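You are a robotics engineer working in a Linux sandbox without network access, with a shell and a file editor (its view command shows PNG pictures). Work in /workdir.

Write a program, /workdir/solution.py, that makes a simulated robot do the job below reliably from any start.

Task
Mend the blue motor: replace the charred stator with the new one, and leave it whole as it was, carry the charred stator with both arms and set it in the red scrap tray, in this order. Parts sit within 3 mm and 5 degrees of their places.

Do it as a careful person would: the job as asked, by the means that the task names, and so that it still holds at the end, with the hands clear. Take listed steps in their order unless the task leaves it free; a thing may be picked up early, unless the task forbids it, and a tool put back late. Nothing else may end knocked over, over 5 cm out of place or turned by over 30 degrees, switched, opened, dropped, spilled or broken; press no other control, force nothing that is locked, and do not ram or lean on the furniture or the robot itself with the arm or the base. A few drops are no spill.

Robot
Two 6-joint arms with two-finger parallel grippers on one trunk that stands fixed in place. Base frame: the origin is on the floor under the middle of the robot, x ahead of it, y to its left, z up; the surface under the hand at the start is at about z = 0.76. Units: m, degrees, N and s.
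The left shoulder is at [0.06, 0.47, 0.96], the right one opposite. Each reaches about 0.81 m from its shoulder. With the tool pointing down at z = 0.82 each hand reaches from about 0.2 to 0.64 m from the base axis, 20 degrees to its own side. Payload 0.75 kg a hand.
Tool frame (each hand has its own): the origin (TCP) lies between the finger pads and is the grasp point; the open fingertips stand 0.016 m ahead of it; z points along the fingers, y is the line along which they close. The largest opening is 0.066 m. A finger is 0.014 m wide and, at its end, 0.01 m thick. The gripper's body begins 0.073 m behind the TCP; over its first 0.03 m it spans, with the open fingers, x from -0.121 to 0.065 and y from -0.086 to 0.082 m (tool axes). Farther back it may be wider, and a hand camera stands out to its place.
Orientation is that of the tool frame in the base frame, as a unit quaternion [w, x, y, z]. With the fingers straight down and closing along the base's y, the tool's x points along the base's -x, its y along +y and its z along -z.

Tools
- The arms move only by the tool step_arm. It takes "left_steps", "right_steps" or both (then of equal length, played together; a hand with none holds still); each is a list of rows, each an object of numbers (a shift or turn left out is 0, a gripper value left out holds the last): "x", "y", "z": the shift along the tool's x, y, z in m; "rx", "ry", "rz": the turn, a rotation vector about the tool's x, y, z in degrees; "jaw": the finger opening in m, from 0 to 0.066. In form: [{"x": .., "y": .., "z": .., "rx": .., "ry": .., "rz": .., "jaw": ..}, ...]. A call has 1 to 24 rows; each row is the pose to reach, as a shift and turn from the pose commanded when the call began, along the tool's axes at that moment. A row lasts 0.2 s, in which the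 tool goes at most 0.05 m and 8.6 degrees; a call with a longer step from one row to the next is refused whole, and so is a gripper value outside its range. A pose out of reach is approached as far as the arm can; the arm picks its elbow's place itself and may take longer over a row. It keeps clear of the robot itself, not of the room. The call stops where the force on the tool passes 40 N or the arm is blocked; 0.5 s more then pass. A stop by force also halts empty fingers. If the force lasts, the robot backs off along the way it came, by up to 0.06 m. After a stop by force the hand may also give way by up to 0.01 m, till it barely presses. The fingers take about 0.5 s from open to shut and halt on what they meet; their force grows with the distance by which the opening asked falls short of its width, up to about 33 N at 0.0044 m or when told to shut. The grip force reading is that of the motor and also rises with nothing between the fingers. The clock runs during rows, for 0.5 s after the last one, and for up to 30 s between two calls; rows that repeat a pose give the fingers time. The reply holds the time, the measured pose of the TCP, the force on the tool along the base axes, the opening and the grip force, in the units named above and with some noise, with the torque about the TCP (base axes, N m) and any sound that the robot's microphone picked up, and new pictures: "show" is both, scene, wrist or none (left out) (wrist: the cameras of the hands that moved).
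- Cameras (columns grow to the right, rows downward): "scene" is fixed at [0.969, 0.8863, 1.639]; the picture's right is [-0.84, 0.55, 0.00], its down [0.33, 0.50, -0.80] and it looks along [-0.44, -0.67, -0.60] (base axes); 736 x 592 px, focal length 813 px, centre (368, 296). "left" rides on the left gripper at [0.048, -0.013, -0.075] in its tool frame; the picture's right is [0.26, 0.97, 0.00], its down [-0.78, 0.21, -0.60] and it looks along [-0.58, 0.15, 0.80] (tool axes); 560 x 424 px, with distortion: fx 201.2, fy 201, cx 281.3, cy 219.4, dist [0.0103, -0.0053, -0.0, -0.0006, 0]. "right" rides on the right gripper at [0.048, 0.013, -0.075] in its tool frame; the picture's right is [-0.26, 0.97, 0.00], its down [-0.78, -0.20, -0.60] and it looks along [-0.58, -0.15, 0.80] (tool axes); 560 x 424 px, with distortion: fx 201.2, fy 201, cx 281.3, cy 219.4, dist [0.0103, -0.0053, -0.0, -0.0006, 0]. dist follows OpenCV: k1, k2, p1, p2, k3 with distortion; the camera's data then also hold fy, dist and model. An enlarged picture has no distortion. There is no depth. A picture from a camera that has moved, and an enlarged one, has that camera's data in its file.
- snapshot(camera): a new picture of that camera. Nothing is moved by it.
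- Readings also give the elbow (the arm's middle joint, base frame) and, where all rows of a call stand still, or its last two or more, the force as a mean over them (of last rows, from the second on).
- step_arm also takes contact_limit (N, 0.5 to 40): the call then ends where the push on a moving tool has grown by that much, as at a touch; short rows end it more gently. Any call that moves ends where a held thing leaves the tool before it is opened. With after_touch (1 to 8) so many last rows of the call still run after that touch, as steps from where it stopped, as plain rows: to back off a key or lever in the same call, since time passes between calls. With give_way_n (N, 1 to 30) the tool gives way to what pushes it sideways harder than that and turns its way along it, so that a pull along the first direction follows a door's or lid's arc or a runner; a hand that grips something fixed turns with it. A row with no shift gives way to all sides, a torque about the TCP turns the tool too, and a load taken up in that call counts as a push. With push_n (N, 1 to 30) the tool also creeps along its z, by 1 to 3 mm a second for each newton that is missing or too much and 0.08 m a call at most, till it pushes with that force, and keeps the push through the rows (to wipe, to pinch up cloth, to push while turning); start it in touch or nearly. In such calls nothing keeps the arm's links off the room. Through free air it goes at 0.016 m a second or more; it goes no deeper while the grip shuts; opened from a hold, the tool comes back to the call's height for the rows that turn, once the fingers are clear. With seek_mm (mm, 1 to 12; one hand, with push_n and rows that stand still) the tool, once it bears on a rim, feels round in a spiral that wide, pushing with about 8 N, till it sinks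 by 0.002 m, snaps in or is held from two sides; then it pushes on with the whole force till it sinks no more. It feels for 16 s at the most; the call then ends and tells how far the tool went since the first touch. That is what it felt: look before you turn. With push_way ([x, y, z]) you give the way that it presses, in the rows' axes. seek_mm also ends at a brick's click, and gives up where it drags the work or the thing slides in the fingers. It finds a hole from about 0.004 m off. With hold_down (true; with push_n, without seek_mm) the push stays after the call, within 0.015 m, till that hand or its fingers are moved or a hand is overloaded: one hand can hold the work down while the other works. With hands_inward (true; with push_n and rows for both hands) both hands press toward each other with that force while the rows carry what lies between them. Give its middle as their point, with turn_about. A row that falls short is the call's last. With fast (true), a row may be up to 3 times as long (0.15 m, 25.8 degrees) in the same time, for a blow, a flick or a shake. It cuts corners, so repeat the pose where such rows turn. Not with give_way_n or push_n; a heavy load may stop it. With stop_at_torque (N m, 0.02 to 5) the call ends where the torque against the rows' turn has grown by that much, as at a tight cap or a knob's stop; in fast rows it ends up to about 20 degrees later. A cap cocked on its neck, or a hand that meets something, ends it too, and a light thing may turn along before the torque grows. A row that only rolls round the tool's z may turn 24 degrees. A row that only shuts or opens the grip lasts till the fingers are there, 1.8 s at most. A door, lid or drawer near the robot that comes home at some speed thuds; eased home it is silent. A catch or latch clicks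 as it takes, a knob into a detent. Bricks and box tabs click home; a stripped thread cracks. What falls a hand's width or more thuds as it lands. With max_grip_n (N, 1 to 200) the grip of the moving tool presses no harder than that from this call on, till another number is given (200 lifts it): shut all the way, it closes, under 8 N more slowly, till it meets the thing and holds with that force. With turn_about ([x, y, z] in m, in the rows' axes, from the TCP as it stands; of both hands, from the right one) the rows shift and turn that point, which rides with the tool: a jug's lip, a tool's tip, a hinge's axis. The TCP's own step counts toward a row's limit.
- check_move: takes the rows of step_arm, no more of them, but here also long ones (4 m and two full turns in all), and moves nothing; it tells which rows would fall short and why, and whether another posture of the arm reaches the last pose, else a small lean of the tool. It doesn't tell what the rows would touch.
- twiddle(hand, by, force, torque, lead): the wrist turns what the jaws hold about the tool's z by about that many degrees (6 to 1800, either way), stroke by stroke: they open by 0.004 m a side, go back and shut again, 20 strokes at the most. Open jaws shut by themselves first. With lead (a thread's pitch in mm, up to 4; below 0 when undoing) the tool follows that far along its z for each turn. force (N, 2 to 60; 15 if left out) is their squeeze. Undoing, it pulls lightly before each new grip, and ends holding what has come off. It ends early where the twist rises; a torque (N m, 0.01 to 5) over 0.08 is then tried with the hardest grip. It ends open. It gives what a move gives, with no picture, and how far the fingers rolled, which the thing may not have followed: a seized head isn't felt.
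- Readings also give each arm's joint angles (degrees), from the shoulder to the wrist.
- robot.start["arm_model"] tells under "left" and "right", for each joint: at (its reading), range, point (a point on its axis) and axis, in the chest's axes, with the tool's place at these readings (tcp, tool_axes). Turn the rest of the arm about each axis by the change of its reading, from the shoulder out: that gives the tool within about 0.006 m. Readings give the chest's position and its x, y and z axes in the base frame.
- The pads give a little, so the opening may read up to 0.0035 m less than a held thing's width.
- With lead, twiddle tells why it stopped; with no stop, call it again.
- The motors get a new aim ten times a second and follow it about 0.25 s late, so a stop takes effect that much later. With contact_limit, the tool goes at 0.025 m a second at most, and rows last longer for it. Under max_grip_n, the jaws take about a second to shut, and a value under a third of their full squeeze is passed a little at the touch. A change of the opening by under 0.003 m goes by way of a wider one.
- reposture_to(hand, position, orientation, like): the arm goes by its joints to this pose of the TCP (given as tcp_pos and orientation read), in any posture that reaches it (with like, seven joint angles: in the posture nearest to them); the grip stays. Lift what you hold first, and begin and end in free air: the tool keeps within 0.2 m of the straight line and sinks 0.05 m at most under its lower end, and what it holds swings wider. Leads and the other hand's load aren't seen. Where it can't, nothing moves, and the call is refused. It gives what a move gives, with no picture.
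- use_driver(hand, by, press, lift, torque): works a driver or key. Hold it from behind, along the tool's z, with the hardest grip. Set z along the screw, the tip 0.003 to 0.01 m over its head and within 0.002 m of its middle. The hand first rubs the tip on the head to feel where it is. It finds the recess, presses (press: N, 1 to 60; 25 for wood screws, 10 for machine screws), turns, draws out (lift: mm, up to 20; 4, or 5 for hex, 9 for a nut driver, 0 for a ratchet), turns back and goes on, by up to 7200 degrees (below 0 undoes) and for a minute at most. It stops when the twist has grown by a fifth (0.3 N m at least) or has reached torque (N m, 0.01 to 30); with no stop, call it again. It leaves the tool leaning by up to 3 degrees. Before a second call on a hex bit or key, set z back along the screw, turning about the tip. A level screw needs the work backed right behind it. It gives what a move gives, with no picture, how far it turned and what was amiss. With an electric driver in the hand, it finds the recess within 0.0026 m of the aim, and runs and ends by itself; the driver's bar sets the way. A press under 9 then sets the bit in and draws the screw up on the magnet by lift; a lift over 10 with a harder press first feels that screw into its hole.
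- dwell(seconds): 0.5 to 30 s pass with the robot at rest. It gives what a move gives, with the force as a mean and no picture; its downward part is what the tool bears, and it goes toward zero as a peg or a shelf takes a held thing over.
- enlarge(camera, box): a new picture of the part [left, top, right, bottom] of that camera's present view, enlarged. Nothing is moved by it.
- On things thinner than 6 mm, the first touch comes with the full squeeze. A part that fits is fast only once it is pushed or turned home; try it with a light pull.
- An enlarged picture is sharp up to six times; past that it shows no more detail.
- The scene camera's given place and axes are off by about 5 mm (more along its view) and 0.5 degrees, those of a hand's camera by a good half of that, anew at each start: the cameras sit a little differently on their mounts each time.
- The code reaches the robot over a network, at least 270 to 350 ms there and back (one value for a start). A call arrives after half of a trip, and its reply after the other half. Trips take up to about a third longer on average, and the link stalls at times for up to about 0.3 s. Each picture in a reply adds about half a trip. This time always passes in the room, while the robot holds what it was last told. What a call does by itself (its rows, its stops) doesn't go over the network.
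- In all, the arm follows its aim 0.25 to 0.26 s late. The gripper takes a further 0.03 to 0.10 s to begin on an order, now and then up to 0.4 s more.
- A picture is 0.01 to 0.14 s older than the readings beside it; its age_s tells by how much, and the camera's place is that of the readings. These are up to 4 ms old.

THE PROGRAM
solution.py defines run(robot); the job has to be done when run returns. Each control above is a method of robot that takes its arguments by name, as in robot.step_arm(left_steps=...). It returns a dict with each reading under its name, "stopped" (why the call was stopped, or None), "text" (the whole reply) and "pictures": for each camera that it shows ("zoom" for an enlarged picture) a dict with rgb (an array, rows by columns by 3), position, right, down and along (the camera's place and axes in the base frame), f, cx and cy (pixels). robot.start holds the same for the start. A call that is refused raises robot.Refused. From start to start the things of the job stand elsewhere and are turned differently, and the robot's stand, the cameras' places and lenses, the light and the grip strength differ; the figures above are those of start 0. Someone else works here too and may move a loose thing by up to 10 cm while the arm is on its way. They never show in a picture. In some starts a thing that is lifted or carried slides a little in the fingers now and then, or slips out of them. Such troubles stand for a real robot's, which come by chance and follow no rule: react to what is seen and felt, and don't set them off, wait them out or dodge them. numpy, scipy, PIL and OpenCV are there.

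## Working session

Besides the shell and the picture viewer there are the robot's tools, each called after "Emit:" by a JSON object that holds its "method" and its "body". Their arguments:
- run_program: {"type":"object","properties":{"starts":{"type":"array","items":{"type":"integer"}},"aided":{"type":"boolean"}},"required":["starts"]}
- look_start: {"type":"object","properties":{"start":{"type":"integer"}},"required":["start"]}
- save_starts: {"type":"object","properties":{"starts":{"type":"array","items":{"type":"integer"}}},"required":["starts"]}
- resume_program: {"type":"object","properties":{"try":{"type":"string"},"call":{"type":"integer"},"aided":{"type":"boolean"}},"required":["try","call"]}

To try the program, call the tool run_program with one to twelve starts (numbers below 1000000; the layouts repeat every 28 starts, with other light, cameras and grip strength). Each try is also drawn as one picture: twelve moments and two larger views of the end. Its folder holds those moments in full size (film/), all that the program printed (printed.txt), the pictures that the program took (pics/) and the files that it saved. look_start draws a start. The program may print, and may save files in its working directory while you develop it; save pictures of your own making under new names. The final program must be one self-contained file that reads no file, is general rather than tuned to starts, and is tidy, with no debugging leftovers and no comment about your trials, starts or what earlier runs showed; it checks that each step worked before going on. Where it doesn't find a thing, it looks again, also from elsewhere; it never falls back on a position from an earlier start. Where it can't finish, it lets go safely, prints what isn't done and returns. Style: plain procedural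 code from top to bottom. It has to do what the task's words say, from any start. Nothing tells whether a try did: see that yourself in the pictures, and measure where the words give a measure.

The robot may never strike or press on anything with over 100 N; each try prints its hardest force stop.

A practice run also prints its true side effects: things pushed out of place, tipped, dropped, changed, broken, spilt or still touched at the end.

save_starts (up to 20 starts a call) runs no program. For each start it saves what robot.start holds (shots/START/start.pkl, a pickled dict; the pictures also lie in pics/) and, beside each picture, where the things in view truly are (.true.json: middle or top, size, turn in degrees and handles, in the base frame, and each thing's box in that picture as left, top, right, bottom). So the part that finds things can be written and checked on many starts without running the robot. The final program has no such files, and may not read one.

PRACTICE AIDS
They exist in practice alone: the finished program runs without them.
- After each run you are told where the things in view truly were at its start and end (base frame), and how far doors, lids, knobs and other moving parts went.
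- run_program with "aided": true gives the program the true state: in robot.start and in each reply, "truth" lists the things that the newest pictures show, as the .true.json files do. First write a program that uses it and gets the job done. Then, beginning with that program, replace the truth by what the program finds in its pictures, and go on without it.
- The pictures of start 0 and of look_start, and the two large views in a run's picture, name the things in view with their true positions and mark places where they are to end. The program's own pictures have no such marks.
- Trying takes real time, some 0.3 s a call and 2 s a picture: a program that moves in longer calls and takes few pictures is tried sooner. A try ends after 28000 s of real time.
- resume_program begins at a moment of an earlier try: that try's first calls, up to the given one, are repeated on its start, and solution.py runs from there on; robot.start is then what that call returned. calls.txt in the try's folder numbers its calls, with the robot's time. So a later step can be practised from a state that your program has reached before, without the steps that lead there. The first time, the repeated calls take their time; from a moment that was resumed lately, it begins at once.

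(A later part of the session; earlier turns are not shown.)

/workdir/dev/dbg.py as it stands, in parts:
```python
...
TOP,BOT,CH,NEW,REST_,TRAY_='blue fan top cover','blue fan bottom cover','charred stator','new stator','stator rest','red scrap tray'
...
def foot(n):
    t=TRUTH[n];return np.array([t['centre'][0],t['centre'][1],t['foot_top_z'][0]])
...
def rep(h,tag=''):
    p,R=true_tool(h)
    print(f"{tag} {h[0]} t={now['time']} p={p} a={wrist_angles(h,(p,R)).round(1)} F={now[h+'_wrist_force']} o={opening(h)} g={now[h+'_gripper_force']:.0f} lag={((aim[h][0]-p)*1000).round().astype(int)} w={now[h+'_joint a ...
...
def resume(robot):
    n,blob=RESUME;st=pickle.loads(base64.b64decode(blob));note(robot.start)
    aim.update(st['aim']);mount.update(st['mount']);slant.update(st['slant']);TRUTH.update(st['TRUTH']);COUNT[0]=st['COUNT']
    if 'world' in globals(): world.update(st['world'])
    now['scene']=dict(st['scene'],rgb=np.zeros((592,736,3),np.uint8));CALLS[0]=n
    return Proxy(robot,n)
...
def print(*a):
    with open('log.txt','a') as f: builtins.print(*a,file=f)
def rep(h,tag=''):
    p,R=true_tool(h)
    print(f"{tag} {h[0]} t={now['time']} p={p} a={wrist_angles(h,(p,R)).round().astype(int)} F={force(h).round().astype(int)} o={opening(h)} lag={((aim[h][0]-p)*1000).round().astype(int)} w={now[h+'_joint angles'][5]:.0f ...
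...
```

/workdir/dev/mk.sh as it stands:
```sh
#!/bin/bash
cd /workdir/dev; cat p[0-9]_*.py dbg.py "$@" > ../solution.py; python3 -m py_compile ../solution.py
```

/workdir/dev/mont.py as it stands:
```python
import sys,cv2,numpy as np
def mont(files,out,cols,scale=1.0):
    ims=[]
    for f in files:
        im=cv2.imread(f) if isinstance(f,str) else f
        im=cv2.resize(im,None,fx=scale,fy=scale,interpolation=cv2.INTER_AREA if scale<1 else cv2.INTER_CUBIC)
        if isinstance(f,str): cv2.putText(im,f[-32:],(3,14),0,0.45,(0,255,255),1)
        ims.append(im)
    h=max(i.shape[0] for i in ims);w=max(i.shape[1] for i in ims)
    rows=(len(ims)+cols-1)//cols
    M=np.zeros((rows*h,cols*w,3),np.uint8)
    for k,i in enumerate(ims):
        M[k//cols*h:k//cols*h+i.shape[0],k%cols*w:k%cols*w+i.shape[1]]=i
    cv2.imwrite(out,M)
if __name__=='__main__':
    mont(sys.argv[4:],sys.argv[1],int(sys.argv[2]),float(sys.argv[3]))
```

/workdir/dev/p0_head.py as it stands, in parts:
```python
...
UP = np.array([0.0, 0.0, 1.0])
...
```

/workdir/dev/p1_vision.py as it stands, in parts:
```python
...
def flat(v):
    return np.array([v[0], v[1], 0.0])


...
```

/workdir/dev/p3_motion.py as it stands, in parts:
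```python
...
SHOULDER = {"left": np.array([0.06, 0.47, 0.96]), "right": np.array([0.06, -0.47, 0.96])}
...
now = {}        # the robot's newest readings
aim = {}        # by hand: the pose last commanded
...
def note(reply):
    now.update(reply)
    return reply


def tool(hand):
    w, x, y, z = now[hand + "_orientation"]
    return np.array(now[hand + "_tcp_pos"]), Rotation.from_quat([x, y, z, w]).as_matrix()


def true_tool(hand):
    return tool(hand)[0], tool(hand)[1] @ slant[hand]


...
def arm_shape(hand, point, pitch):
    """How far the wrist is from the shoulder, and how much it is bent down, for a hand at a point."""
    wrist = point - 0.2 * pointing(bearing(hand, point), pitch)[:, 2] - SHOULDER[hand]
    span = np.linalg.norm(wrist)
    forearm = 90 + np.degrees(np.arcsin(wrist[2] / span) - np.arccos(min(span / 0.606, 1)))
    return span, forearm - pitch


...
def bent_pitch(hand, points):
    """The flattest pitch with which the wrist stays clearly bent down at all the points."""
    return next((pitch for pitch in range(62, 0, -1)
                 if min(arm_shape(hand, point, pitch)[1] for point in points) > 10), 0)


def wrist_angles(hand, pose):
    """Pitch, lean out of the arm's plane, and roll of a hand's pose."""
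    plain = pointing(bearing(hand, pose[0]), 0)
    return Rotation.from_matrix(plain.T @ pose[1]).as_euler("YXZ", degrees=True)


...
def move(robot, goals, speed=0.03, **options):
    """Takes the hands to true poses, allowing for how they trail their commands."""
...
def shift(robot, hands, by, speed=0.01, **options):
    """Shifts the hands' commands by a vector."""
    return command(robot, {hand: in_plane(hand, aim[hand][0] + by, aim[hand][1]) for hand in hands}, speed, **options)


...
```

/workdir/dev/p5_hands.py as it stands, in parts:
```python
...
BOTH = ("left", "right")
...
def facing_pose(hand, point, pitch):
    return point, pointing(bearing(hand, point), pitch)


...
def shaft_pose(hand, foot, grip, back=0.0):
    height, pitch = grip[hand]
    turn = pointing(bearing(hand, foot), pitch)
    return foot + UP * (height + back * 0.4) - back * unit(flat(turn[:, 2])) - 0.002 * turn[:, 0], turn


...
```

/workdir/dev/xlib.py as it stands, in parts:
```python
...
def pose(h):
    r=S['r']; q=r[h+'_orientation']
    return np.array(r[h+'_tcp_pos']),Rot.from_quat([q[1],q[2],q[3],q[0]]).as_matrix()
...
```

```bash
cd /workdir; cat dev/p3_motion.py dev/p5_hands.py
```

```text
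# ---------------------------------------------------------------- the robot

SHOULDER = {"left": np.array([0.06, 0.47, 0.96]), "right": np.array([0.06, -0.47, 0.96])}
OPEN = 0.066
now = {}        # the robot's newest readings
aim = {}        # by hand: the pose last commanded
mount = {}      # by hand: how far its fingers lie from where its camera's data put them
slant = {}      # by hand: the rotation, in its own axes, from its orientation as read to its true one


def note(reply):
    now.update(reply)
    return reply


def tool(hand):
    w, x, y, z = now[hand + "_orientation"]
    return np.array(now[hand + "_tcp_pos"]), Rotation.from_quat([x, y, z, w]).as_matrix()


def true_tool(hand):
    return tool(hand)[0], tool(hand)[1] @ slant[hand]


def force(hand):
    return np.array(now[hand + "_wrist_force"])


def opening(hand):
    return now[hand + "_opening"]


def pointing(yaw, pitch):
    """Fingers pitched forward from straight down, toward the heading yaw, closing level."""
    return about_z(yaw) @ spin([0, -np.radians(pitch), 0]) @ np.diag([-1.0, 1.0, -1.0])


def bearing(hand, point):
    return heading(point - SHOULDER[hand])


def arm_shape(hand, point, pitch):
    """How far the wrist is from the shoulder, and how much it is bent down, for a hand at a point."""
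    wrist = point - 0.2 * pointing(bearing(hand, point), pitch)[:, 2] - SHOULDER[hand]
    span = np.linalg.norm(wrist)
    forearm = 90 + np.degrees(np.arcsin(wrist[2] / span) - np.arccos(min(span / 0.606, 1)))
    return span, forearm - pitch


def easy_pitch(hand, points, least=0):
    """The steepest pitch with which the arm reaches the points without stretching out."""
    return next((pitch for pitch in range(least, 80)
                 if max(arm_shape(hand, point, pitch)[0] for point in points) < 0.55), 80)


def bent_pitch(hand, points):
    """The flattest pitch with which the wrist stays clearly bent down at all the points."""
    return next((pitch for pitch in range(62, 0, -1)
                 if min(arm_shape(hand, point, pitch)[1] for point in points) > 10), 0)


def wrist_angles(hand, pose):
    """Pitch, lean out of the arm's plane, and roll of a hand's pose."""
    plain = pointing(bearing(hand, pose[0]), 0)
    return Rotation.from_matrix(plain.T @ pose[1]).as_euler("YXZ", degrees=True)


def wrist_pose(hand, point, angles):
    return point, pointing(bearing(hand, point), 0) @ Rotation.from_euler("YXZ", angles, degrees=True).as_matrix()


def command(robot, targets, speed, jaw=None, **options):
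    """Sends the hands together to commanded poses, at so many m a row; tells why they stopped short."""
    ends, count = {}, 1
    for hand, target in targets.items():
        ends[hand] = a, b = wrist_angles(hand, aim[hand]), wrist_angles(hand, target)
        turn = np.linalg.norm(b - a) + 1.2 * abs(bearing(hand, target[0]) - bearing(hand, aim[hand][0]))
        count = int(np.ceil(max(count, np.linalg.norm(target[0] - aim[hand][0]) / speed, turn / 7.5)))
    steps, reached = {}, {}
    for hand, (a, b) in ends.items():
        steps[hand + "_steps"] = rows = []
        for part in np.arange(1, min(count, 24) + 1) / count:
            reached[hand] = wrist_pose(hand, aim[hand][0] + part * (targets[hand][0] - aim[hand][0]), a + part * (b - a))
            by, turn = compose(inverse(aim[hand]), reached[hand])
            rows.append(dict(zip(("x", "y", "z", "rx", "ry", "rz"),
                                 np.r_[by, Rotation.from_matrix(turn).as_rotvec(degrees=True)].tolist())))
        if jaw is not None:
            rows[0]["jaw"] = jaw
    reply = note(robot.step_arm(**steps, **options))
    for hand in targets:
        astray = reply["stopped"] or hand + " hand out of reach" in reply["text"]
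        aim[hand] = tool(hand) if astray else reached[hand]
    if reply["stopped"] or count <= 24:
        return reply["stopped"]
    return command(robot, targets, speed, **options)


def in_plane(hand, point, turn):
    """A pitched hand is yawed into its arm's plane: only there can the wrist pass through straight."""
    if turn[2, 2] > -0.9:
        turn = about_z(bearing(hand, point) - heading(turn[:, 2])) @ turn
    return point, turn


def move(robot, goals, speed=0.03, **options):
    """Takes the hands to true poses, allowing for how they trail their commands."""
    targets = {}
    for hand, (point, turn) in goals.items():
        here, facing = true_tool(hand)
        targets[hand] = in_plane(hand, aim[hand][0] + point - here, turn @ facing.T @ aim[hand][1])
    return command(robot, targets, speed, **options)


def shift(robot, hands, by, speed=0.01, **options):
    """Shifts the hands' commands by a vector."""
    return command(robot, {hand: in_plane(hand, aim[hand][0] + by, aim[hand][1]) for hand in hands}, speed, **options)


def jaws(robot, hands, width, **options):
    return command(robot, {hand: aim[hand] for hand in hands}, 1, width, **options)


# ---------------------------------------------------------------- looking

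def hand_view(robot, hand):
    """A new picture from a hand's camera, placed by the fingers' mount and the hand's true orientation."""
    view = prepare(note(robot.snapshot(camera=hand))["pictures"][hand])
    point, turn = tool(hand)
    error = turn @ slant[hand] @ turn.T
    view["position"] = point + error @ (view["position"] - point - turn @ mount[hand])
    for axis in ("right", "down", "along"):
        view[axis] = error @ view[axis]
    hide_fingers(view, true_tool(hand), opening(hand))
    return view


def calibrate_mount(hand, picture):
    point, turn = tool(hand)
    pose, share, _ = fit(prepare(picture), finger_edges(opening(hand)), (point, turn),
                         np.diag([0.003] * 3 + [1e-4] * 3) ** 2)
    mount[hand] = (pose[0] - point) @ turn
    return share


def close_view(robot, point, half=0.14):
    """An enlarged picture of what the scene camera shows around a point."""
    scene = now["scene"]
    u, v = project(scene, point)
    size = scene["f"] * half / ((point - scene["position"]) @ scene["along"]) * np.array([1, 0.8])
    limit = np.array(scene["rgb"].shape[1::-1])
    corner = np.clip([u, v] - size, 0, limit - 2 * size)
    box = [int(x) for x in np.r_[corner, corner + 2 * size]]
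    return prepare(note(robot.enlarge(camera="scene", box=box))["pictures"]["zoom"])


def sight(robot, hand, shape, foot, unsure=0.004, aim=1.5, others=()):
    """Where an upright part stands for this hand; its uprightness corrects the hand's slant."""
    view = hand_view(robot, hand)
    guess = (foot, np.eye(3))
    pose, share, paint = fit(view, shape, guess, doubt(view, guess, unsure, min(unsure, 0.008), 0.3, aim), others)
    show(view, [(shape, pose)], hand, share, paint)
    if share < 0.35:
        return None
    level = swing(pose[1][:, 2], UP)
    slant[hand] = tool(hand)[1].T @ level @ true_tool(hand)[1]
    return tool(hand)[0] + level @ (pose[0] - tool(hand)[0])
# ---------------------------------------------------------------- moving things

BOTH = ("left", "right")
CRUISE = 1.0        # height at which an empty hand clears every part
world = {}


def facing_pose(hand, point, pitch):
    return point, pointing(bearing(hand, point), pitch)


def travel(robot, goals, jaw=OPEN):
    """Up, across, and no lower than the cruising height."""
    low = {hand: (flat(tool(hand)[0]) + UP * CRUISE, true_tool(hand)[1])
           for hand in goals if tool(hand)[0][2] < CRUISE - 0.02}
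    if low:
        move(robot, low, 0.025)
    move(robot, {hand: (flat(point) + UP * max(point[2], CRUISE), turn) for hand, (point, turn) in goals.items()},
         0.035, jaw=jaw)


def stand_by(robot, hands):
    travel(robot, {hand: facing_pose(hand, SHOULDER[hand] * [1, 0.75, 1] + [0.3, 0, 0.08], 5) for hand in hands})


def settle(robot, goals, tolerance=0.0012, speed=0.01, **options):
    for _ in range(4):
        move(robot, goals, speed, **options)
        options.pop("jaw", None)
        if max(np.linalg.norm(tool(hand)[0] - goals[hand][0]) for hand in goals) < tolerance:
            break


def grip_hub(robot, shape, foot, pitch, yaw=None):
    hand = "right"
    turn = facing_pose(hand, foot, pitch)[1]
    travel(robot, {hand: (foot + UP * 0.19 + 0.015 * unit(flat(foot - SHOULDER[hand])), turn)})
    foot = sight(robot, hand, shape, foot, 0.012, 3)
    for height in (0.14, 0.075):
        move(robot, {hand: (foot + UP * height, turn)}, 0.02)
        foot = sight(robot, hand, shape, foot)
    tip = foot + UP * 0.036
    goal = tip - 0.011 * turn[:, 2] - 0.0034 * turn[:, 0]
    settle(robot, {hand: (goal + UP * 0.006, turn)}, 0.002, jaw=0.056)
    rep(hand, "over hub"); print(goal)
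    for _ in range(5):
        before = tool(hand)[0][2]
        shift(robot, [hand], -UP * 0.006 + flat(goal - tool(hand)[0]), 0.004)
        rep(hand, "down")
        if tool(hand)[0][2] > before - 0.002 and force(hand)[2] > 5:
            break
    jaws(robot, [hand], 0)
    rep(hand, "hub")
    return foot


def slide(robot, hand, by, speed=0.004):
    """Drags what the hand holds over the bench, without turning it or changing how it bears on it."""
    goal, turn = tool(hand)[0] + by, true_tool(hand)[1]
    for _ in range(3):
        miss = flat(goal - tool(hand)[0])
        if np.linalg.norm(miss) > 0.003:
            move(robot, {hand: (tool(hand)[0] + miss, turn)}, speed)
            rep(hand, "slide")


def shaft_pose(hand, foot, grip, back=0.0):
    height, pitch = grip[hand]
    turn = pointing(bearing(hand, foot), pitch)
    return foot + UP * (height + back * 0.4) - back * unit(flat(turn[:, 2])) - 0.002 * turn[:, 0], turn


def grip_shaft(robot, foot, grip):
    travel(robot, {hand: shaft_pose(hand, foot, grip, 0.07) for hand in grip})
    move(robot, {hand: shaft_pose(hand, foot, grip, 0.06) for hand in grip}, 0.02)
    seen = {hand: sight(robot, hand, STATOR, foot, 0.01, 3) for hand in grip}
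    move(robot, {hand: shaft_pose(hand, seen[hand], grip, 0.025) for hand in grip}, 0.012, jaw=0.04)
    seen = {hand: sight(robot, hand, STATOR, seen[hand]) for hand in grip}
    settle(robot, {hand: shaft_pose(hand, seen[hand], grip) for hand in grip}, 0.002)
    for hand in grip:
        rep(hand, "at shaft"); print(shaft_pose(hand, seen[hand], grip)[0])
    jaws(robot, grip, 0)


def middle():
    return (tool("left")[0] + tool("right")[0]) / 2


def sag(hands=BOTH):
    return np.mean([aim[hand][0][2] - tool(hand)[0][2] for hand in hands])


def carried(hold):
    """Where the foot of the stator in both hands is."""
    return middle() - hold["offset"]


def glide(robot, hold, by, speed=0.003):
    """Shifts both hands alike; the upper one pitches so that its wrist stays bent."""
    goals = {}
    for hand in BOTH:
        point, angles = tool(hand)[0] + by, hold[hand].copy()
        if hand == hold["upper"] and np.linalg.norm(by[:2]) > 0.02:
            hold[hand][0] = angles[0] = -bent_pitch(hand, [flat(point) + UP * 0.9])
        goals[hand] = wrist_pose(hand, point, angles)
    stopped = move(robot, goals, speed)
    for hand in BOTH:
        rep(hand, "  glide")
    tr(world["held"], BOT)
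    return stopped


def take_stator(robot, foot, upper):
    lower = "left" if upper == "right" else "right"
    grip = {upper: (0.134, bent_pitch(upper, [flat(foot) + UP * 0.9])), lower: (0.087, 76)}
    grip_shaft(robot, foot, grip)
    hold = {hand: wrist_angles(hand, true_tool(hand)) for hand in BOTH}
    return dict(hold, upper=upper, offset=middle() - foot)


def hoist(robot, hold, height):
    """Lifts by short steps. Far out the shoulders can't lift it, so the elbows do, on a slant away from them."""
    start = carried(hold)
    outward = unit(flat(start - SHOULDER[hold["upper"]]))
    slope = 0.5 * (sum(np.linalg.norm(flat(start - SHOULDER[hand])) for hand in BOTH) > 1.29)
    for _ in range(12):
        foot = carried(hold)
        if foot[2] > height - 0.003:
            return True
        rise = min(height - foot[2] + 0.002, 0.048 - sag(), 0.022)
        drift = flat(start - foot) + outward * slope * (foot[2] + 0.012 - start[2])
        glide(robot, hold, UP * rise + 0.7 * drift, 0.004)
    return False


def carry(robot, hold, target, height):
    for _ in range(8):
        miss = flat(target - carried(hold))
        if np.linalg.norm(miss) < 0.003:
            return True
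        by = miss * min(1, 0.06 / np.linalg.norm(miss))
        glide(robot, hold, by + UP * np.clip(height - carried(hold)[2], -0.004, min(0.01, 0.04 - sag())))


def lower(robot, hold, target):
    for _ in range(14):
        before, slack = carried(hold), sag()
        step = np.clip(before[2] - target[2] - 0.004, 0.007, 0.025)
        glide(robot, hold, 0.7 * flat(target - before) - UP * step, 0.003)
        if carried(hold)[2] > before[2] - 0.002 and sag() < -0.006:
            break


def let_go(robot, hands):
    command(robot, {hand: in_plane(hand, tool(hand)[0] + UP * 0.004, tool(hand)[1]) for hand in hands}, 0.01)
    jaws(robot, hands, 0.04)
    move(robot, {hand: (tool(hand)[0] + UP * 0.03 - 0.04 * unit(flat(tool(hand)[1][:, 2])), true_tool(hand)[1])
                 for hand in hands}, 0.01)


def pinch_tray(robot, centre, yaw, by):
    hand = "left"
    normals = [about_z(yaw + 90 * k)[:, 0] for k in range(4)]
    walls = [(n, 0.1 if k % 2 == 0 else 0.095) for k, n in enumerate(normals) if n[0] < 0.7]
    normal, half = max(walls, key=lambda wall: abs(wall[0] @ unit(by)) + 0.1 * wall[0] @ unit(by))
    side = np.cross(UP, normal)
    point = flat(centre) + normal * (half - 0.002) + side * np.clip(half * (by @ side) / (by @ normal), -0.06, 0.06)
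    facing = bearing(hand, point) + wrap(heading(side) - bearing(hand, point), 180)
    turn = pointing(facing, 0)
    travel(robot, {hand: (point + UP * 0.95, turn)}, 0.03)
    settle(robot, {hand: (point + UP * 0.83, turn)}, 0.003, 0.02)
    settle(robot, {hand: (point + UP * 0.792, turn)}, 0.003)
    jaws(robot, [hand], 0)
    rep(hand, "tray")
```

```bash
cd /workdir; cat dev/dbg.py dev/e10.py dev/res.py
```

```text
# ---- development only
np.set_printoptions(precision=4,suppress=True,linewidth=200)
TRUTH={};COUNT=[0]
TOP,BOT,CH,NEW,REST_,TRAY_='blue fan top cover','blue fan bottom cover','charred stator','new stator','stator rest','red scrap tray'
_note=note
def note(r):
    for t in r.get('truth') or []: TRUTH[t['name']]=t
    if 'out of reach' in r.get('text',''): print('   REACH',r['time'],[l[:200] for l in r['text'].split('\n') if 'out of reach' in l])
    if r.get('stopped'): print('   STOP',r['time'],r['stopped'][:150])
    if 'sound' in r.get('text','') or 'click' in r.get('text','') or 'thud' in r.get('text',''):
        print('   SOUND',r['time'],[l for l in r['text'].split('\n') if 'sound' in l or 'click' in l or 'thud' in l])
    return _note(r)
def foot(n):
    t=TRUTH[n];return np.array([t['centre'][0],t['centre'][1],t['foot_top_z'][0]])
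def tr(*names):
    print('     T',' | '.join(f"{n[-12:]} {TRUTH[n]['centre']} y{TRUTH[n].get('yaw')} t{TRUTH[n].get('tilt')}" for n in names if n in TRUTH))
def rep(h,tag=''):
    p,R=true_tool(h)
    print(f"{tag} {h[0]} t={now['time']} p={p} a={wrist_angles(h,(p,R)).round(1)} F={now[h+'_wrist_force']} o={opening(h)} g={now[h+'_gripper_force']:.0f} lag={((aim[h][0]-p)*1000).round().astype(int)} w={now[h+'_joint angles'][4:]}")
def show(view,items,tag='',*info):
    COUNT[0]+=1;scale=1.15 if view['rgb'].shape[1]<600 else 0.88
    im=cv2.resize(view['rgb'][...,::-1],None,fx=scale,fy=scale,interpolation=cv2.INTER_CUBIC)
    for k,(shape,pose) in enumerate(items):
        pts=outline(view,shape,pose,[i for i in items if i[1] is not pose])[0]
        for u in (project(view,placed(pose,pts))+0.5)*scale-0.5: cv2.circle(im,tuple(int(round(x*8)) for x in u),8,[(0,255,0),(0,255,255),(255,0,255),(255,255,0)][k%4],-1,cv2.LINE_AA,3)
    txt=f"{COUNT[0]} t={now.get('time')} {tag} "+' '.join(f'{x:.2f}' for x in info)
    cv2.putText(im,txt,(3,16),0,0.55,(0,0,0),3);cv2.putText(im,txt,(3,16),0,0.55,(0,255,255),1)
    cv2.imwrite(f'v{COUNT[0]:03d}.jpg',im,[1,88])
    print('   V',txt,*[f'{p[0]} lean {np.degrees(p[1][:2,2]).round(1)}' for s,p in items])
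def begin(robot):
    note(robot.start);now['scene']=robot.start['pictures']['scene']
    for h in SHOULDER:
        slant[h]=np.eye(3);aim[h]=tool(h);print('mount',h,calibrate_mount(h,robot.start['pictures'][h]),mount[h])
import pickle,base64,copy
SAVED={};RESUME=None
class Proxy:
    def __init__(s,robot,n=0): s.robot=robot;s.n=n;s.start=robot.start;s.Refused=robot.Refused
    def __getattr__(s,name):
        def f(**kw):
            SAVED[s.n]=pickle.dumps(dict(aim=aim,mount=mount,slant=slant,world=globals().get('world',{}),TRUTH=TRUTH,COUNT=COUNT[0],scene={k:v for k,v in now.get('scene',{}).items() if k in('position','right','down','along','f','cx','cy')}))
            s.n+=1;CALLS[0]=s.n
            with open('states.pkl','ab') as o: pickle.dump((s.n-1,SAVED[s.n-1]),o)
            return getattr(s.robot,name)(**kw)
        return f
CALLS=[0]
def mark(tag): print(f'== {tag} call {CALLS[0]} t={now["time"]}')
def resume(robot):
    n,blob=RESUME;st=pickle.loads(base64.b64decode(blob));note(robot.start)
    aim.update(st['aim']);mount.update(st['mount']);slant.update(st['slant']);TRUTH.update(st['TRUTH']);COUNT[0]=st['COUNT']
    if 'world' in globals(): world.update(st['world'])
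    now['scene']=dict(st['scene'],rgb=np.zeros((592,736,3),np.uint8));CALLS[0]=n
    return Proxy(robot,n)
_begin=begin
def begin(robot):
    _begin(robot);return Proxy(robot)
def jrep(h,tag=''):
    q=now[h+'_joint angles'];p,R=aim[h];w=p-0.2*R[:,2]-SHOULDER[h];r=np.hypot(*w[:2]);span=np.linalg.norm(w)
    el=np.degrees(np.arctan2(w[2],r));a=np.degrees(np.arccos(np.clip((0.3058**2+span**2-0.09)/(2*0.3058*span),-1,1)));b=np.degrees(np.arccos(np.clip((0.09+span**2-0.3058**2)/(0.6*span),-1,1)))
    t1=90-el-a;t2=90-el+b;t3=np.degrees(np.arccos(R[2,2]));qc=np.array([heading(w),t1-11.2,t2-t1+11.2,t3-t2])
    q0=q[0]*(1 if h=="right" else -1);qm=np.array([q0,q[1],q[3],q[5]]);v=about_z(q0)[:,1]
    S=SHOULDER[h];E=np.array(now[h+'_elbow']);P=tool(h)[0];W=P-0.2*tool(h)[1][:,2];F=force(h);T=np.array(now[h+'_wrist_torque'])
    tau=[(np.cross(P-S,F)+T)[2]]+[(np.cross(P-X,F)+T)@v for X in (S,E,W)]
    print(f"{tag} {h[0]} r={np.hypot(*(P-S)[:2]):.3f} z={P[2]:.4f} q={qm.round(1)} qlag={(qm-qc).round(1)} tau={np.round(tau,1)} F={F} |F|={np.linalg.norm(F):.0f} lag={((p-P)*1000).round().astype(int)}")
import builtins
def print(*a):
    with open('log.txt','a') as f: builtins.print(*a,file=f)
def rep(h,tag=''):
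    p,R=true_tool(h)
    print(f"{tag} {h[0]} t={now['time']} p={p} a={wrist_angles(h,(p,R)).round().astype(int)} F={force(h).round().astype(int)} o={opening(h)} lag={((aim[h][0]-p)*1000).round().astype(int)} w={now[h+'_joint angles'][5]:.0f}")
def tr(*names):
    print('     T',' | '.join(f"{n.replace('blue fan ','').replace('stator rest','rest')[:4]} {foot(n)} y{TRUTH[n].get('yaw'):.0f} t{TRUTH[n].get('tilt')}" for n in names if n in TRUTH))
def look(robot,*names):
    note(robot.snapshot(camera='scene'));tr(*names)
def spots(e):
    return np.array([e+0.045,-0.135,BENCH]),np.array([e+0.165,-0.005,0.781]),np.array([e+0.035,0.07,BENCH]),np.array([e+0.11,-0.37,BENCH])
def run(robot):
    robot=begin(robot);e=0.435;h='right';M,R,P,C=spots(e)
    stand_by(robot,BOTH);look(robot,TRAY_,NEW,TOP)
    f=foot(TRAY_);by=np.array([0,0.27-f[1],0])
    if by[1]>0.01:
        pinch_tray(robot,f,TRUTH[TRAY_]['yaw'],by);slide(robot,'left',by);tr(TRAY_);jaws(robot,['left'],0.02)
    mark('rest')
    f=foot(NEW);g={'left':(0.087,bent_pitch('left',[f+UP*0.09]))};print(g)
    grip_shaft(robot,f,g);slide(robot,'left',flat(R-foot(REST_))*1.03,0.003);let_go(robot,['left']);tr(NEW,REST_);stand_by(robot,['left'])
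    mark('motor')
    f=foot(TOP);pitch=easy_pitch(h,[f+UP*0.05,M+UP*0.22],5);print(pitch)
    grip_hub(robot,MOTOR,f,pitch);slide(robot,h,flat(M-f));tr(TOP,BOT)
    mark('pop')
    p0,turn=true_tool(h)
    for k in range(10):
        shift(robot,[h],UP*0.006+0.7*flat(p0-tool(h)[0]),0.003);rep(h,'pull');tr(TOP,BOT)
        if tool(h)[0][2]>p0[2]+0.006: break
    for z in (0.03,0.07,0.135):
        move(robot,{h:(p0+UP*z,turn)},0.005);rep(h,'lift');tr(TOP,BOT,CH)
    d=flat(C-M)
    move(robot,{h:(p0+d+UP*0.135,turn)},0.012);rep(h,'over')
    move(robot,{h:(p0+d+UP*-0.02,turn)},0.01);rep(h,'low');tr(TOP)
    for k in range(6):
        z=tool(h)[0][2];shift(robot,[h],-UP*0.008,0.004);rep(h,'set');tr(TOP)
        if tool(h)[0][2]>z-0.002 and force(h)[2]>4: break
    jaws(robot,[h],0.06);tr(TOP,BOT,CH)
    mark('carry1')
    world['held']=CH
    hold=take_stator(robot,foot(CH),'right');mark('gripped')
    print(hoist(robot,hold,0.82));carry(robot,hold,P,0.82);lower(robot,hold,P);let_go(robot,BOTH);tr(CH,BOT)
    mark('carry2')
    world['held']=NEW
    hold=take_stator(robot,foot(NEW),'left');world['hold']=hold;mark('gripped')
    if hoist(robot,hold,0.82): carry(robot,hold,foot(BOT),0.82)
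    show(hand_view(robot,'left'),[],'over');show(hand_view(robot,'right'),[],'over');show(close_view(robot,M+UP*0.05,0.2),[],'over');tr(NEW,BOT,CH,REST_)
    mark('end');robot.dwell(seconds=0.5)
import sys,pickle,base64
run,n=sys.argv[1],int(sys.argv[2]);f=open(f'/workdir/runs/{run}/states.pkl','rb');S={}
while True:
    try: k,b=pickle.load(f);S[k]=b
    except EOFError: break
open('/workdir/solution.py','a').write(f'\nRESUME=({n},{base64.b64encode(S[n])!r})\n')
```

```bash
cd /workdir; ls runs/025_start8; sed -n 55,85p runs/025_start8/calls.txt | cut -c1-400; grep -n "== carry1" -A 25 runs/025_start8/log.txt | cut -c1-330
```

```text
calls.txt
film
film.png
log.txt
pics
printed.txt
solution.py
states.pkl
v001.jpg
v002.jpg
v003.jpg
v004.jpg
v005.jpg
v006.jpg
v007.jpg
v008.jpg
v009.jpg
v010.jpg
v011.jpg
v012.jpg
v013.jpg
v014.jpg
v015.jpg
v016.jpg
55 101.8 s step_arm
56 105.6 s step_arm
57 110.8 s step_arm
58 115.2 s step_arm
59 116.7 s step_arm
60 118.2 s step_arm
61 119.7 s step_arm
62 121.2 s step_arm
63 122.7 s step_arm
64 124.0 s step_arm
65 126.7 s step_arm
66 130.8 s step_arm
67 132.0 s step_arm
68 132.5 s snapshot
69 133.4 s snapshot
70 135.7 s step_arm
71 136.1 s snapshot
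72 137.1 s snapshot
73 138.6 s step_arm
74 139.8 s step_arm
75 140.9 s step_arm
76 142.1 s step_arm
77 143.4 s step_arm
78 145.6 s step_arm
79 147.7 s step_arm
80 149.7 s step_arm
81 151.3 s step_arm
82 156.4 s step_arm
83 161.6 s step_arm
84 166.8 s step_arm
85 170.0 s step_arm
67:== carry1 call 64 t=124.0
68-   REACH 130.8 ["left hand out of reach, approached as far as the arm can: row 12 (row 12: the arm can't take that pose from this posture; short by 0.009 m and 2.0 degrees)"]
69-   REACH 132.0 ["left hand out of reach, approached as far as the arm can: row 1 (row 1: the arm can't take that pose from this posture; short by 0.017 m and 2.0 degrees)"]
70-   V 6 t=132.0 right 0.80 0.73 [ 0.455  -0.1261  0.7677] lean [0.3 0.4]
71-   V 7 t=132.0 left 0.79 0.63 [ 0.4311 -0.1548  0.7725] lean [0.1 2.7]
72-   REACH 135.7 ["left hand out of reach, approached as far as the arm can: row 1 (row 1: the arm can't take that pose from this posture; short by 0.01 m and 1.0 degrees)"]
73-   V 8 t=135.7 right 0.84 0.72 [ 0.4558 -0.1246  0.7684] lean [0.  0.1]
74-   V 9 t=135.7 left 0.81 0.62 [ 0.4299 -0.1439  0.7643] lean [-0.1  0. ]
75-   REACH 138.6 ["left hand out of reach, approached as far as the arm can: row 1 (row 1: the arm can't take that pose from this posture; short by 0.009 m and 1.0 degrees)"]
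76-   REACH 139.8 ["left hand out of reach, approached as far as the arm can: row 1 (row 1: the arm can't take that pose from this posture; short by 0.009 m and 1.0 degrees)"]
77-   REACH 140.9 ["left hand out of reach, approached as far as the arm can: row 1 (row 1: the arm can't take that pose from this posture; short by 0.008 m and 1.0 degrees)"]
78-   REACH 142.1 ["left hand out of reach, approached as far as the arm can: row 1 (row 1: the arm can't take that pose from this posture; short by 0.008 m and 1.0 degrees)"]
79-at shaft r t=142.1 p=[ 0.4377 -0.1968  0.9808] a=[-40  -2  -5] F=[1 0 4] o=0.0397 lag=[  34  447 -489] w=21
80-[ 0.457  -0.1233  0.9039]
81-at shaft l t=142.1 p=[0.4128 0.0178 1.0088] a=[-58   2   2] F=[-3  5  2] o=0.0401 lag=[0 0 0] w=1
82-[ 0.4295 -0.1441  0.853 ]
83-== gripped call 77 t=143.4
84-  glide l t=145.6 p=[0.4116 0.0139 1.0152] a=[-57   2   3] F=[ 1  0 -5] o=0.0 lag=[ 1  4 16] w=4
85-  glide r t=145.6 p=[ 0.4435 -0.1894  0.9937] a=[-39  -2  -5] F=[-5 -5 -2] o=0.0001 lag=[  29  440 -480] w=25
86-     T char [ 0.465 -0.128  0.765] y-89 t0 | bott [ 0.465 -0.128  0.76 ] y-88 t0
87-  glide l t=147.7 p=[0.4103 0.0136 1.0361] a=[-58   3   2] F=[ 2 -1 -4] o=0.0 lag=[ 1  3 17] w=6
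88-  glide r t=147.7 p=[ 0.4481 -0.1823  1.0124] a=[-40  -2  -5] F=[-5 -4 -2] o=0.0001 lag=[  22  431 -477] w=29
89-     T char [ 0.465 -0.128  0.765] y-89 t0 | bott [ 0.465 -0.128  0.76 ] y-88 t0
90-  glide l t=149.7 p=[0.4109 0.0115 1.0587] a=[-58   3   3] F=[ 3 -2 -4] o=0.0 lag=[-2  1 16] w=10
91-  glide r t=149.7 p=[ 0.4513 -0.1762  1.0323] a=[-40  -2  -5] F=[-4 -3 -2] o=0.0001 lag=[  16  422 -475] w=32
92-     T char [ 0.465 -0.128  0.765] y-89 t0 | bott [ 0.465 -0.128  0.76 ] y-88 t0
```

```bash
cd /workdir; cat > dev/e11.py <<'EOF'
def like(hand,pose):
    q=list(now[hand+'_joint angles']);q[4]=0;q[6]=0;q[5]=float(arm_shape(hand,pose[0],-wrist_angles(hand,pose)[0])[1]);return q
def repo(robot,hand,pose):
    x,y,z,w=Rotation.from_matrix(pose[1]).as_quat()
    try:
        r=note(robot.reposture_to(hand=hand,position=pose[0].tolist(),orientation=[w,x,y,z],like=like(hand,pose)));aim[hand]=pose
        print(r['text'][:300].replace('\n',' | '))
    except robot.Refused as e: print('REFUSED',e)
    rep(hand,'repo');print(now[hand+'_joint angles'],wrist_angles(hand,tool(hand)))
def run(robot):
    robot=resume(robot);f=foot(CH)
    grip={'right':(0.134,bent_pitch('right',[flat(f)+UP*0.9])),'left':(0.087,76)}
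    move(robot,{'right':(flat(tool('right')[0])+UP*1.0,true_tool('right')[1])},0.025)
    for h in BOTH:
        rep(h,'before');p,R=shaft_pose(h,f,grip,0.07);repo(robot,h,(flat(p)+UP*1.0,R))
        shift(robot,[h],UP*0.0);rep(h,'still')
        shift(robot,[h],UP*0.02);rep(h,'up')
        shift(robot,[h],-UP*0.04);rep(h,'down')
        shift(robot,[h],UP*0.02);rep(h,'up')
    for h in BOTH:
        repo(robot,h,facing_pose(h,SHOULDER[h]*[1,0.75,1]+[0.3,0,0.08],5))
    repo(robot,'left',facing_pose('left',np.array([0.5,-0.05,1.0]),76))
    repo(robot,'right',facing_pose('right',np.array([0.5,-0.05,1.0]),76))
    repo(robot,'right',facing_pose('right',np.array([0.5,-0.15,1.0]),76))
    r=note(robot.step_arm(left_steps=[dict(z=0.03*k) for k in range(1,12)],right_steps=[dict(z=-0.005*k) for k in range(1,12)]));print(r['text'],r['stopped'])
EOF
dev/mk.sh e11.py; python3 dev/res.py 025_start8 64
```

```text
(no output)
```

Emit:
{"method": "resume_program", "body": {"try": "025_start8", "call": 64, "aided": true}}

```text
start 8: the program ran to its end; ended at 155 s after 17 calls; force stops 0; side effects: none; picture: runs/026_start8/film.png
truly, at the start (base frame, m): blue fan bottom cover middle [0.558, -0.193, 0.778], turned -92.0 degrees; new stator middle [0.571, -0.003, 0.853], turned -91.0 degrees; blue fan top cover middle [0.558, -0.193, 0.818], turned -92.0 degrees; charred stator middle [0.558, -0.193, 0.837], turned -92.0 degrees; scrap top [0.581, 0.195, 0.764], turned -82.0 degrees; stator rest middle [0.571, -0.003, 0.775], turned -91.0 degrees; red scrap tray middle [0.581, 0.195, 0.777], turned -82.0 degrees
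truly, at the end (base frame, m): blue fan bottom cover middle [0.464, -0.128, 0.778], turned -88.0 degrees; new stator middle [0.591, -0.008, 0.853], turned -90.0 degrees; blue fan rotor ring middle [0.464, -0.128, 0.793], turned -88.0 degrees; blue fan top cover middle [0.536, -0.351, 0.782], turned -91.0 degrees; charred stator middle [0.464, -0.128, 0.837], turned -88.0 degrees; scrap top [0.585, 0.272, 0.764], turned -77.0 degrees; stator rest middle [0.591, -0.008, 0.775], turned -91.0 degrees; tare key middle [0.754, -0.192, 0.781], slid to -0.0 (shut 0.0, open 0.002); wire scale middle [0.844, -0.225, 0.777], turned 70.0 degrees; fan canopy middle [0.885, -0.117, 0.785], turned 90.0 degrees; paint brush middle [0.8, 0.08, 0.768], turned 98.0 degrees; wire brush middle [0.735, 0.12, 0.78], turned 87.0 degrees; steel scale pan middle [0.91, -0.254, 0.816], turned 90.0 degrees; grey fan top cover middle [0.808, -0.428, 0.833], turned 130.0 degrees; grey fan bottom cover middle [0.808, -0.428, 0.794], turned 130.0 degrees; notebook middle [0.84, -0.391, 0.768], turned 50.0 degrees
truly, parts that move: tare key slides from 0 (shut) to 2 (open) mm: -0 at the start, -0 to -0 on the way, -0 at the end
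```

```bash
cd /workdir; cat runs/026_start8/log.txt | cut -c1-420
```

```text
before l t=123.7 p=[0.3625 0.3556 1.061 ] a=[-7  0  1] F=[ 0 -1 -1] o=0.0664 lag=[-1 -1  0] w=80
time: 126.7 | left_tcp_pos: [0.425, -0.0674, 0.9878] | left_orientation: [0.536, 0.371, 0.705, -0.28] | left_wrist_force: [-4.6, 6.4, 1.8] | left_wrist_torque: [0.07, 0.08, -0.01] | left_opening: 0.0664 | left_gripper_force: 0.1 | left_joint angles: [56.0, 29.2, 0.0, 91.1, 2.0, -14.7, -2.0] | left_elbow: [0.1698, 0
repo l t=126.7 p=[ 0.425  -0.0674  0.9878] a=[-73   3  -5] F=[-5  6  2] o=0.0664 lag=[ 1 -3 12] w=-15
[56.0, 29.2, 0.0, 91.1, 2.0, -14.7, -2.0] [-74.4023  -0.461    0.0445]
still l t=127.8 p=[ 0.4236 -0.0685  0.9879] a=[-73   4  -5] F=[-5  5  1] o=0.0664 lag=[ 2 -2 12] w=-15
up l t=129.5 p=[ 0.4248 -0.0697  0.9892] a=[-71   4  -5] F=[ 1 -1 -6] o=0.0664 lag=[ 1 -1 31] w=-12
down l t=131.4 p=[ 0.4244 -0.0697  0.974 ] a=[-73   4  -5] F=[1 0 3] o=0.0664 lag=[ 2 -1  6] w=-18
up l t=133.0 p=[ 0.4248 -0.07    0.9709] a=[-71   4  -5] F=[ 0  0 -5] o=0.0664 lag=[ 1  0 29] w=-15
before r t=133.0 p=[ 0.5368 -0.3522  0.9798] a=[-11  -3 -16] F=[ 2  1 -3] o=0.06 lag=[-1 -2 11] w=66
time: 134.9 | left_tcp_pos: [0.4249, -0.0702, 0.9722] | left_orientation: [0.526, 0.377, 0.709, -0.281] | left_wrist_force: [0.8, 0.8, -4.7] | left_wrist_torque: [-0.09, -0.08, 0.01] | left_opening: 0.0664 | left_gripper_force: 0.0 | left_joint angles: [55.9, 30.9, 0.0, 90.7, -0.9, -14.7, 0.9] | left_elbow: [0.1755
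repo r t=134.9 p=[ 0.4133 -0.1734  0.9878] a=[-38  -2   0] F=[5 5 0] o=0.06 lag=[-1  1 12] w=25
[40.0, -0.7, 0.0, 114.7, 0.0, 24.8, -0.4] [-41.0719   0.0051  -0.341 ]
still r t=136.1 p=[ 0.4128 -0.1732  0.988 ] a=[-38  -2   0] F=[ 6  5 -1] o=0.06 lag=[ 0  1 12] w=25
up r t=137.8 p=[ 0.4119 -0.174   1.0019] a=[-38  -2   0] F=[ 0  0 -4] o=0.06 lag=[ 1  2 18] w=28
down r t=139.7 p=[ 0.412  -0.1741  0.9768] a=[-40  -2   0] F=[1 1 4] o=0.06 lag=[1 2 3] w=21
up r t=141.2 p=[ 0.4109 -0.1746  0.9821] a=[-38  -2   0] F=[ 1  0 -5] o=0.06 lag=[ 2  2 18] w=24
time: 144.2 | left_tcp_pos: [0.3621, 0.3517, 1.0328] | left_orientation: [0.034, 0.186, 0.982, -0.005] | left_wrist_force: [6.3, -3.1, 1.4] | left_wrist_torque: [-0.02, -0.2, 0.01] | left_opening: 0.0664 | left_gripper_force: 0.1 | left_joint angles: [21.5, -8.8, 0.0, 105.3, -0.1, 79.7, -0.1] | left_elbow: [0.0712,
repo l t=144.2 p=[0.3621 0.3517 1.0328] a=[-2  4 -5] F=[ 6 -3  1] o=0.0664 lag=[-2  1  7] w=80
[21.5, -8.8, 0.0, 105.3, -0.1, 79.7, -0.1] [-3.9354 -0.1575  0.0711]
time: 146.4 | left_tcp_pos: [0.3616, 0.3518, 1.0326] | left_orientation: [0.034, 0.186, 0.982, -0.005] | left_wrist_force: [6.3, -1.7, 1.7] | left_wrist_torque: [0.02, -0.15, 0.02] | left_opening: 0.0664 | left_gripper_force: 0.0 | left_joint angles: [21.5, -8.9, 0.0, 105.3, -0.1, 79.7, -0.1] | left_elbow: [0.0712,
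repo r t=146.4 p=[ 0.3585 -0.3517  1.0287] a=[-1 -2  0] F=[ 1  0 -4] o=0.06 lag=[ 2 -1 11] w=80
[21.7, -8.9, 0.0, 106.1, -0.2, 79.6, 0.0] [-3.3498  0.1712 -0.0617]
time: 149.2 | left_tcp_pos: [0.4988, -0.047, 0.9861] | left_orientation: [0.548, 0.335, 0.724, -0.251] | left_wrist_force: [-5.4, 5.9, 2.1] | left_wrist_torque: [0.12, 0.11, 0.01] | left_opening: 0.0664 | left_gripper_force: 0.1 | left_joint angles: [49.7, 34.1, 0.0, 82.4, 1.3, -10.6, -1.4] | left_elbow: [0.2038, 0
repo l t=149.2 p=[ 0.4988 -0.047   0.9861] a=[-72   4  -5] F=[-5  6  2] o=0.0664 lag=[ 1 -3 14] w=-11
[49.7, 34.1, 0.0, 82.4, 1.3, -10.6, -1.4] [-74.1465  -0.2288   0.1562]
REFUSED it found no way there; nothing moved
repo r t=149.2 p=[ 0.359  -0.3519  1.0294] a=[-1 -2  0] F=[ 1  1 -2] o=0.06 lag=[ 1 -1 11] w=80
[21.7, -9.0, 0.0, 106.0, -0.2, 79.6, 0.0] [-3.463   0.1921 -0.0158]
time: 152.9 | left_tcp_pos: [0.4991, -0.0475, 0.9868] | left_orientation: [0.548, 0.336, 0.723, -0.252] | left_wrist_force: [-4.5, 5.6, 0.9] | left_wrist_torque: [0.08, 0.02, -0.02] | left_opening: 0.0664 | left_gripper_force: 0.0 | left_joint angles: [49.7, 34.2, 0.0, 82.3, 0.9, -10.7, -1.2] | left_elbow: [0.2038,
repo r t=152.9 p=[ 0.5006 -0.1514  0.996 ] a=[-73  -2   0] F=[0 1 3] o=0.06 lag=[-1  1  4] w=-26
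[36.0, 12.2, 0.0, 118.1, 0.7, -25.6, -0.7] [-75.3121   0.1888  -0.0011]
   REACH 154.9 ['left hand out of reach, approached as far as the arm can: row 5 (row 5: joint 2 at its end (1 is at the shoulder); short by 0.03 m and 0.0 degrees)']
time: 154.9
left_tcp_pos: [0.5729, -0.136, 1.0015]
left_orientation: [0.571, 0.327, 0.706, -0.262]
left_wrist_force: [-19.1, 23.0, 9.6]
left_wrist_torque: [-0.08, -0.09, 0.02]
left_opening: 0.0664
left_gripper_force: 0.1
left_joint angles: [49.8, 67.3, 0.0, 18.2, -1.1, 16.7, 0.9]
left_elbow: [0.2493, 0.2431, 1.022]
left hand out of reach, approached as far as the arm can: row 5 (row 5: joint 2 at its end (1 is at the shoulder); short by 0.03 m and 0.0 degrees)
right_tcp_pos: [0.4809, -0.1639, 0.9913]
right_orientation: [0.573, -0.247, 0.759, 0.186]
right_wrist_force: [6.8, 4.2, -3.3]
right_wrist_torque: [-0.11, 0.15, 0.02]
right_opening: 0.06
right_gripper_force: 0.1
right_joint angles: [36.1, 9.0, 0.0, 123.1, 0.2, -26.1, -0.2]
right_elbow: [0.1448, -0.407, 1.2463]
left joints allow a turn about the tool's z of: [170.0, -170.0]
right joints allow a turn about the tool's z of: [170.0, -170.0]
chest position: [0.0001, 0.0001, 0.96]
chest axes: [[1.0, 0.0, 0.0], [0.0, 1.0, 0.0], [0.0, 0.0, 1.0]] None
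```

```bash
cd /workdir; ls runs/025_start8/pics | head -40; python3 dev/mont.py dev/m1.png 3 0.8 runs/025_start8/v003.jpg runs/025_start8/v004.jpg runs/025_start8/v008.jpg runs/025_start8/v014.jpg runs/025_start8/v015.jpg runs/025_start8/v016.jpg; grep -n "== rest" -A 45 runs/025_start8/log.txt | cut -c1-200
```

```text
000_left.json
000_left.png
000_right.json
000_right.png
000_scene.json
000_scene.png
002_scene.json
002_scene.png
019_left.json
019_left.png
021_left.json
021_left.png
040_right.json
040_right.png
043_right.json
043_right.png
045_right.json
045_right.png
086_right.json
086_right.png
087_left.json
087_left.png
090_right.json
090_right.png
091_left.json
091_left.png
135_left.json
135_left.png
136_right.json
136_right.png
139_left.json
139_left.png
140_right.json
140_right.png
155_left.json
155_left.png
156_right.json
156_right.png
157_zoom.json
157_zoom.png
9:== rest call 11 t=22.4
10-{'left': (0.087, 54)}
11-   V 1 t=31.1 left 0.67 0.93 [ 0.5674 -0.0096  0.785 ] lean [-5.7 -2.7]
12-   V 2 t=34.0 left 0.72 0.91 [ 0.5582 -0.0124  0.7833] lean [-0.2 -0.5]
13-at shaft l t=39.9 p=[ 0.5575 -0.0132  0.865 ] a=[-53   4   3] F=[ 7 -7 -2] o=0.0401 lag=[1 2 9] w=7
14-[ 0.5588 -0.014   0.872 ]
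15-slide l t=44.1 p=[ 0.5753 -0.0239  0.8715] a=[-53   4   2] F=[-13  10   2] o=0.0144 lag=[13 10  3] w=12
16-slide l t=46.0 p=[ 0.5817 -0.0238  0.8717] a=[-54   4   2] F=[-14   9   2] o=0.0144 lag=[18 18  3] w=12
17-slide l t=47.5 p=[ 0.5824 -0.023   0.8719] a=[-54   4   2] F=[-8  1  1] o=0.0144 lag=[23 24  3] w=13
18-     T new  [ 0.59  -0.007  0.781] y-89 t0 | rest [ 0.59  -0.007  0.76 ] y-91 t0
19-== motor call 30 t=57.6
20-10
21-   V 3 t=60.2 right 0.76 0.99 [ 0.5715 -0.1873  0.8037] lean [-4. -0.]
22-   V 4 t=63.0 right 0.75 0.99 [ 0.5533 -0.1894  0.8012] lean [1.1 0.7]
23-   V 5 t=65.7 right 0.58 0.98 [ 0.5561 -0.1876  0.799 ] lean [-0.7 -0.2]
24-over hub r t=70.8 p=[ 0.5559 -0.1877  0.8512] a=[-10   0   1] F=[-9 -5  1] o=0.0564 lag=[2 0 0] w=58
25-[ 0.5563 -0.1871  0.8464]
26-down r t=72.1 p=[ 0.5585 -0.186   0.8496] a=[-10   0   1] F=[ 1 -1  4] o=0.0564 lag=[-1 -1 -4] w=58
27-down r t=73.4 p=[ 0.5573 -0.1866  0.8445] a=[-10   0   1] F=[2 1 5] o=0.0564 lag=[-2 -1 -5] w=57
28-down r t=74.7 p=[ 0.5576 -0.1865  0.8442] a=[-11   0   1] F=[ 1  0 13] o=0.0564 lag=[ -3  -2 -11] w=56
29-hub r t=76.6 p=[ 0.558  -0.1861  0.8452] a=[-11   0   1] F=[-1 -1 11] o=0.0437 lag=[ -3  -2 -12] w=55
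30-slide r t=83.5 p=[ 0.5076 -0.155   0.8457] a=[-12   2  11] F=[14  0 10] o=0.0437 lag=[-31  25 -12] w=51
31-slide r t=86.3 p=[ 0.473  -0.122   0.8454] a=[-11   2  10] F=[-1 -8  7] o=0.0437 lag=[-24  19 -12] w=52
32-slide r t=88.0 p=[ 0.4716 -0.1203  0.8453] a=[-11   2  10] F=[ 3 -4 12] o=0.0437 lag=[-16  11 -12] w=52
33-     T top  [ 0.473 -0.129  0.796] y-90 t0 | bott [ 0.473 -0.129  0.76 ] y-90 t0
34-== pop call 47 t=88.0
35-pull r t=89.5 p=[ 0.4714 -0.1203  0.8454] a=[-11   2  10] F=[ 2 -4  7] o=0.0437 lag=[-15  11  -6] w=52
36-     T top  [ 0.473 -0.129  0.796] y-90 t0 | bott [ 0.473 -0.129  0.76 ] y-90 t0
37-pull r t=91.0 p=[ 0.4708 -0.1205  0.8455] a=[-10   2  10] F=[4 0 1] o=0.0437 lag=[-15  11   0] w=52
38-     T top  [ 0.472 -0.129  0.796] y-90 t0 | bott [ 0.473 -0.129  0.76 ] y-90 t0
39-pull r t=92.6 p=[ 0.467  -0.1212  0.8454] a=[-9  2 10] F=[ 2 -4 -4] o=0.0437 lag=[-10  12   6] w=54
40-     T top  [ 0.469 -0.13   0.796] y-90 t0 | bott [ 0.469 -0.13   0.76 ] y-90 t0
41-pull r t=94.1 p=[ 0.4636 -0.1211  0.8455] a=[-8  2 10] F=[ -4  -7 -10] o=0.0437 lag=[-4 12 12] w=54
42-     T top  [ 0.465 -0.129  0.796] y-89 t0 | bott [ 0.465 -0.129  0.759] y-89 t0
43-pull r t=95.6 p=[ 0.4652 -0.1182  0.8504] a=[-8  2  9] F=[-7 -8 -6] o=0.0437 lag=[ 0 10 13] w=56
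44-     T top  [ 0.466 -0.127  0.798] y-88 t1 | bott [ 0.465 -0.128  0.76 ] y-88 t0
45-pull r t=97.1 p=[ 0.4673 -0.1147  0.8579] a=[-8  2  8] F=[-4 -5 -6] o=0.0437 lag=[ 3  5 11] w=58
46-     T top  [ 0.468 -0.123  0.805] y-87 t1 | bott [ 0.465 -0.128  0.76 ] y-88 t0
47-lift r t=98.9 p=[ 0.4703 -0.1165  0.8669] a=[-10   2  10] F=[ 9  8 -6] o=0.0437 lag=[ 4  1 20] w=57
48-     T top  [ 0.471 -0.124  0.816] y-89 t0 | bott [ 0.465 -0.128  0.76 ] y-88 t0 | char [ 0.469 -0.126  0.76 ] y-89 t4
49-lift r t=101.8 p=[ 0.4709 -0.1194  0.9114] a=[-10   2  10] F=[ 1  1 -7] o=0.0437 lag=[ 5  0 24] w=63
50-     T top  [ 0.472 -0.127  0.86 ] y-90 t1 | bott [ 0.465 -0.128  0.76 ] y-88 t0 | char [ 0.468 -0.128  0.762] y-89 t2
51-lift r t=105.6 p=[ 0.4752 -0.1197  0.981 ] a=[-11   2  10] F=[ 2  2 -6] o=0.0437 lag=[ 1  0 23] w=73
52-     T top  [ 0.476 -0.127  0.927] y-89 t2 | bott [ 0.465 -0.128  0.76 ] y-88 t0 | char [ 0.465 -0.128  0.765] y-89 t0
53-over r t=110.8 p=[ 0.5383 -0.357   0.9889] a=[-11  -5 -17] F=[10  2 -3] o=0.0437 lag=[-1  1 14] w=67
54-low r t=115.2 p=[ 0.5365 -0.3521  0.8414] a=[-12  -3 -16] F=[1 0 0] o=0.0437 lag=[-1 -2 -2] w=41
```

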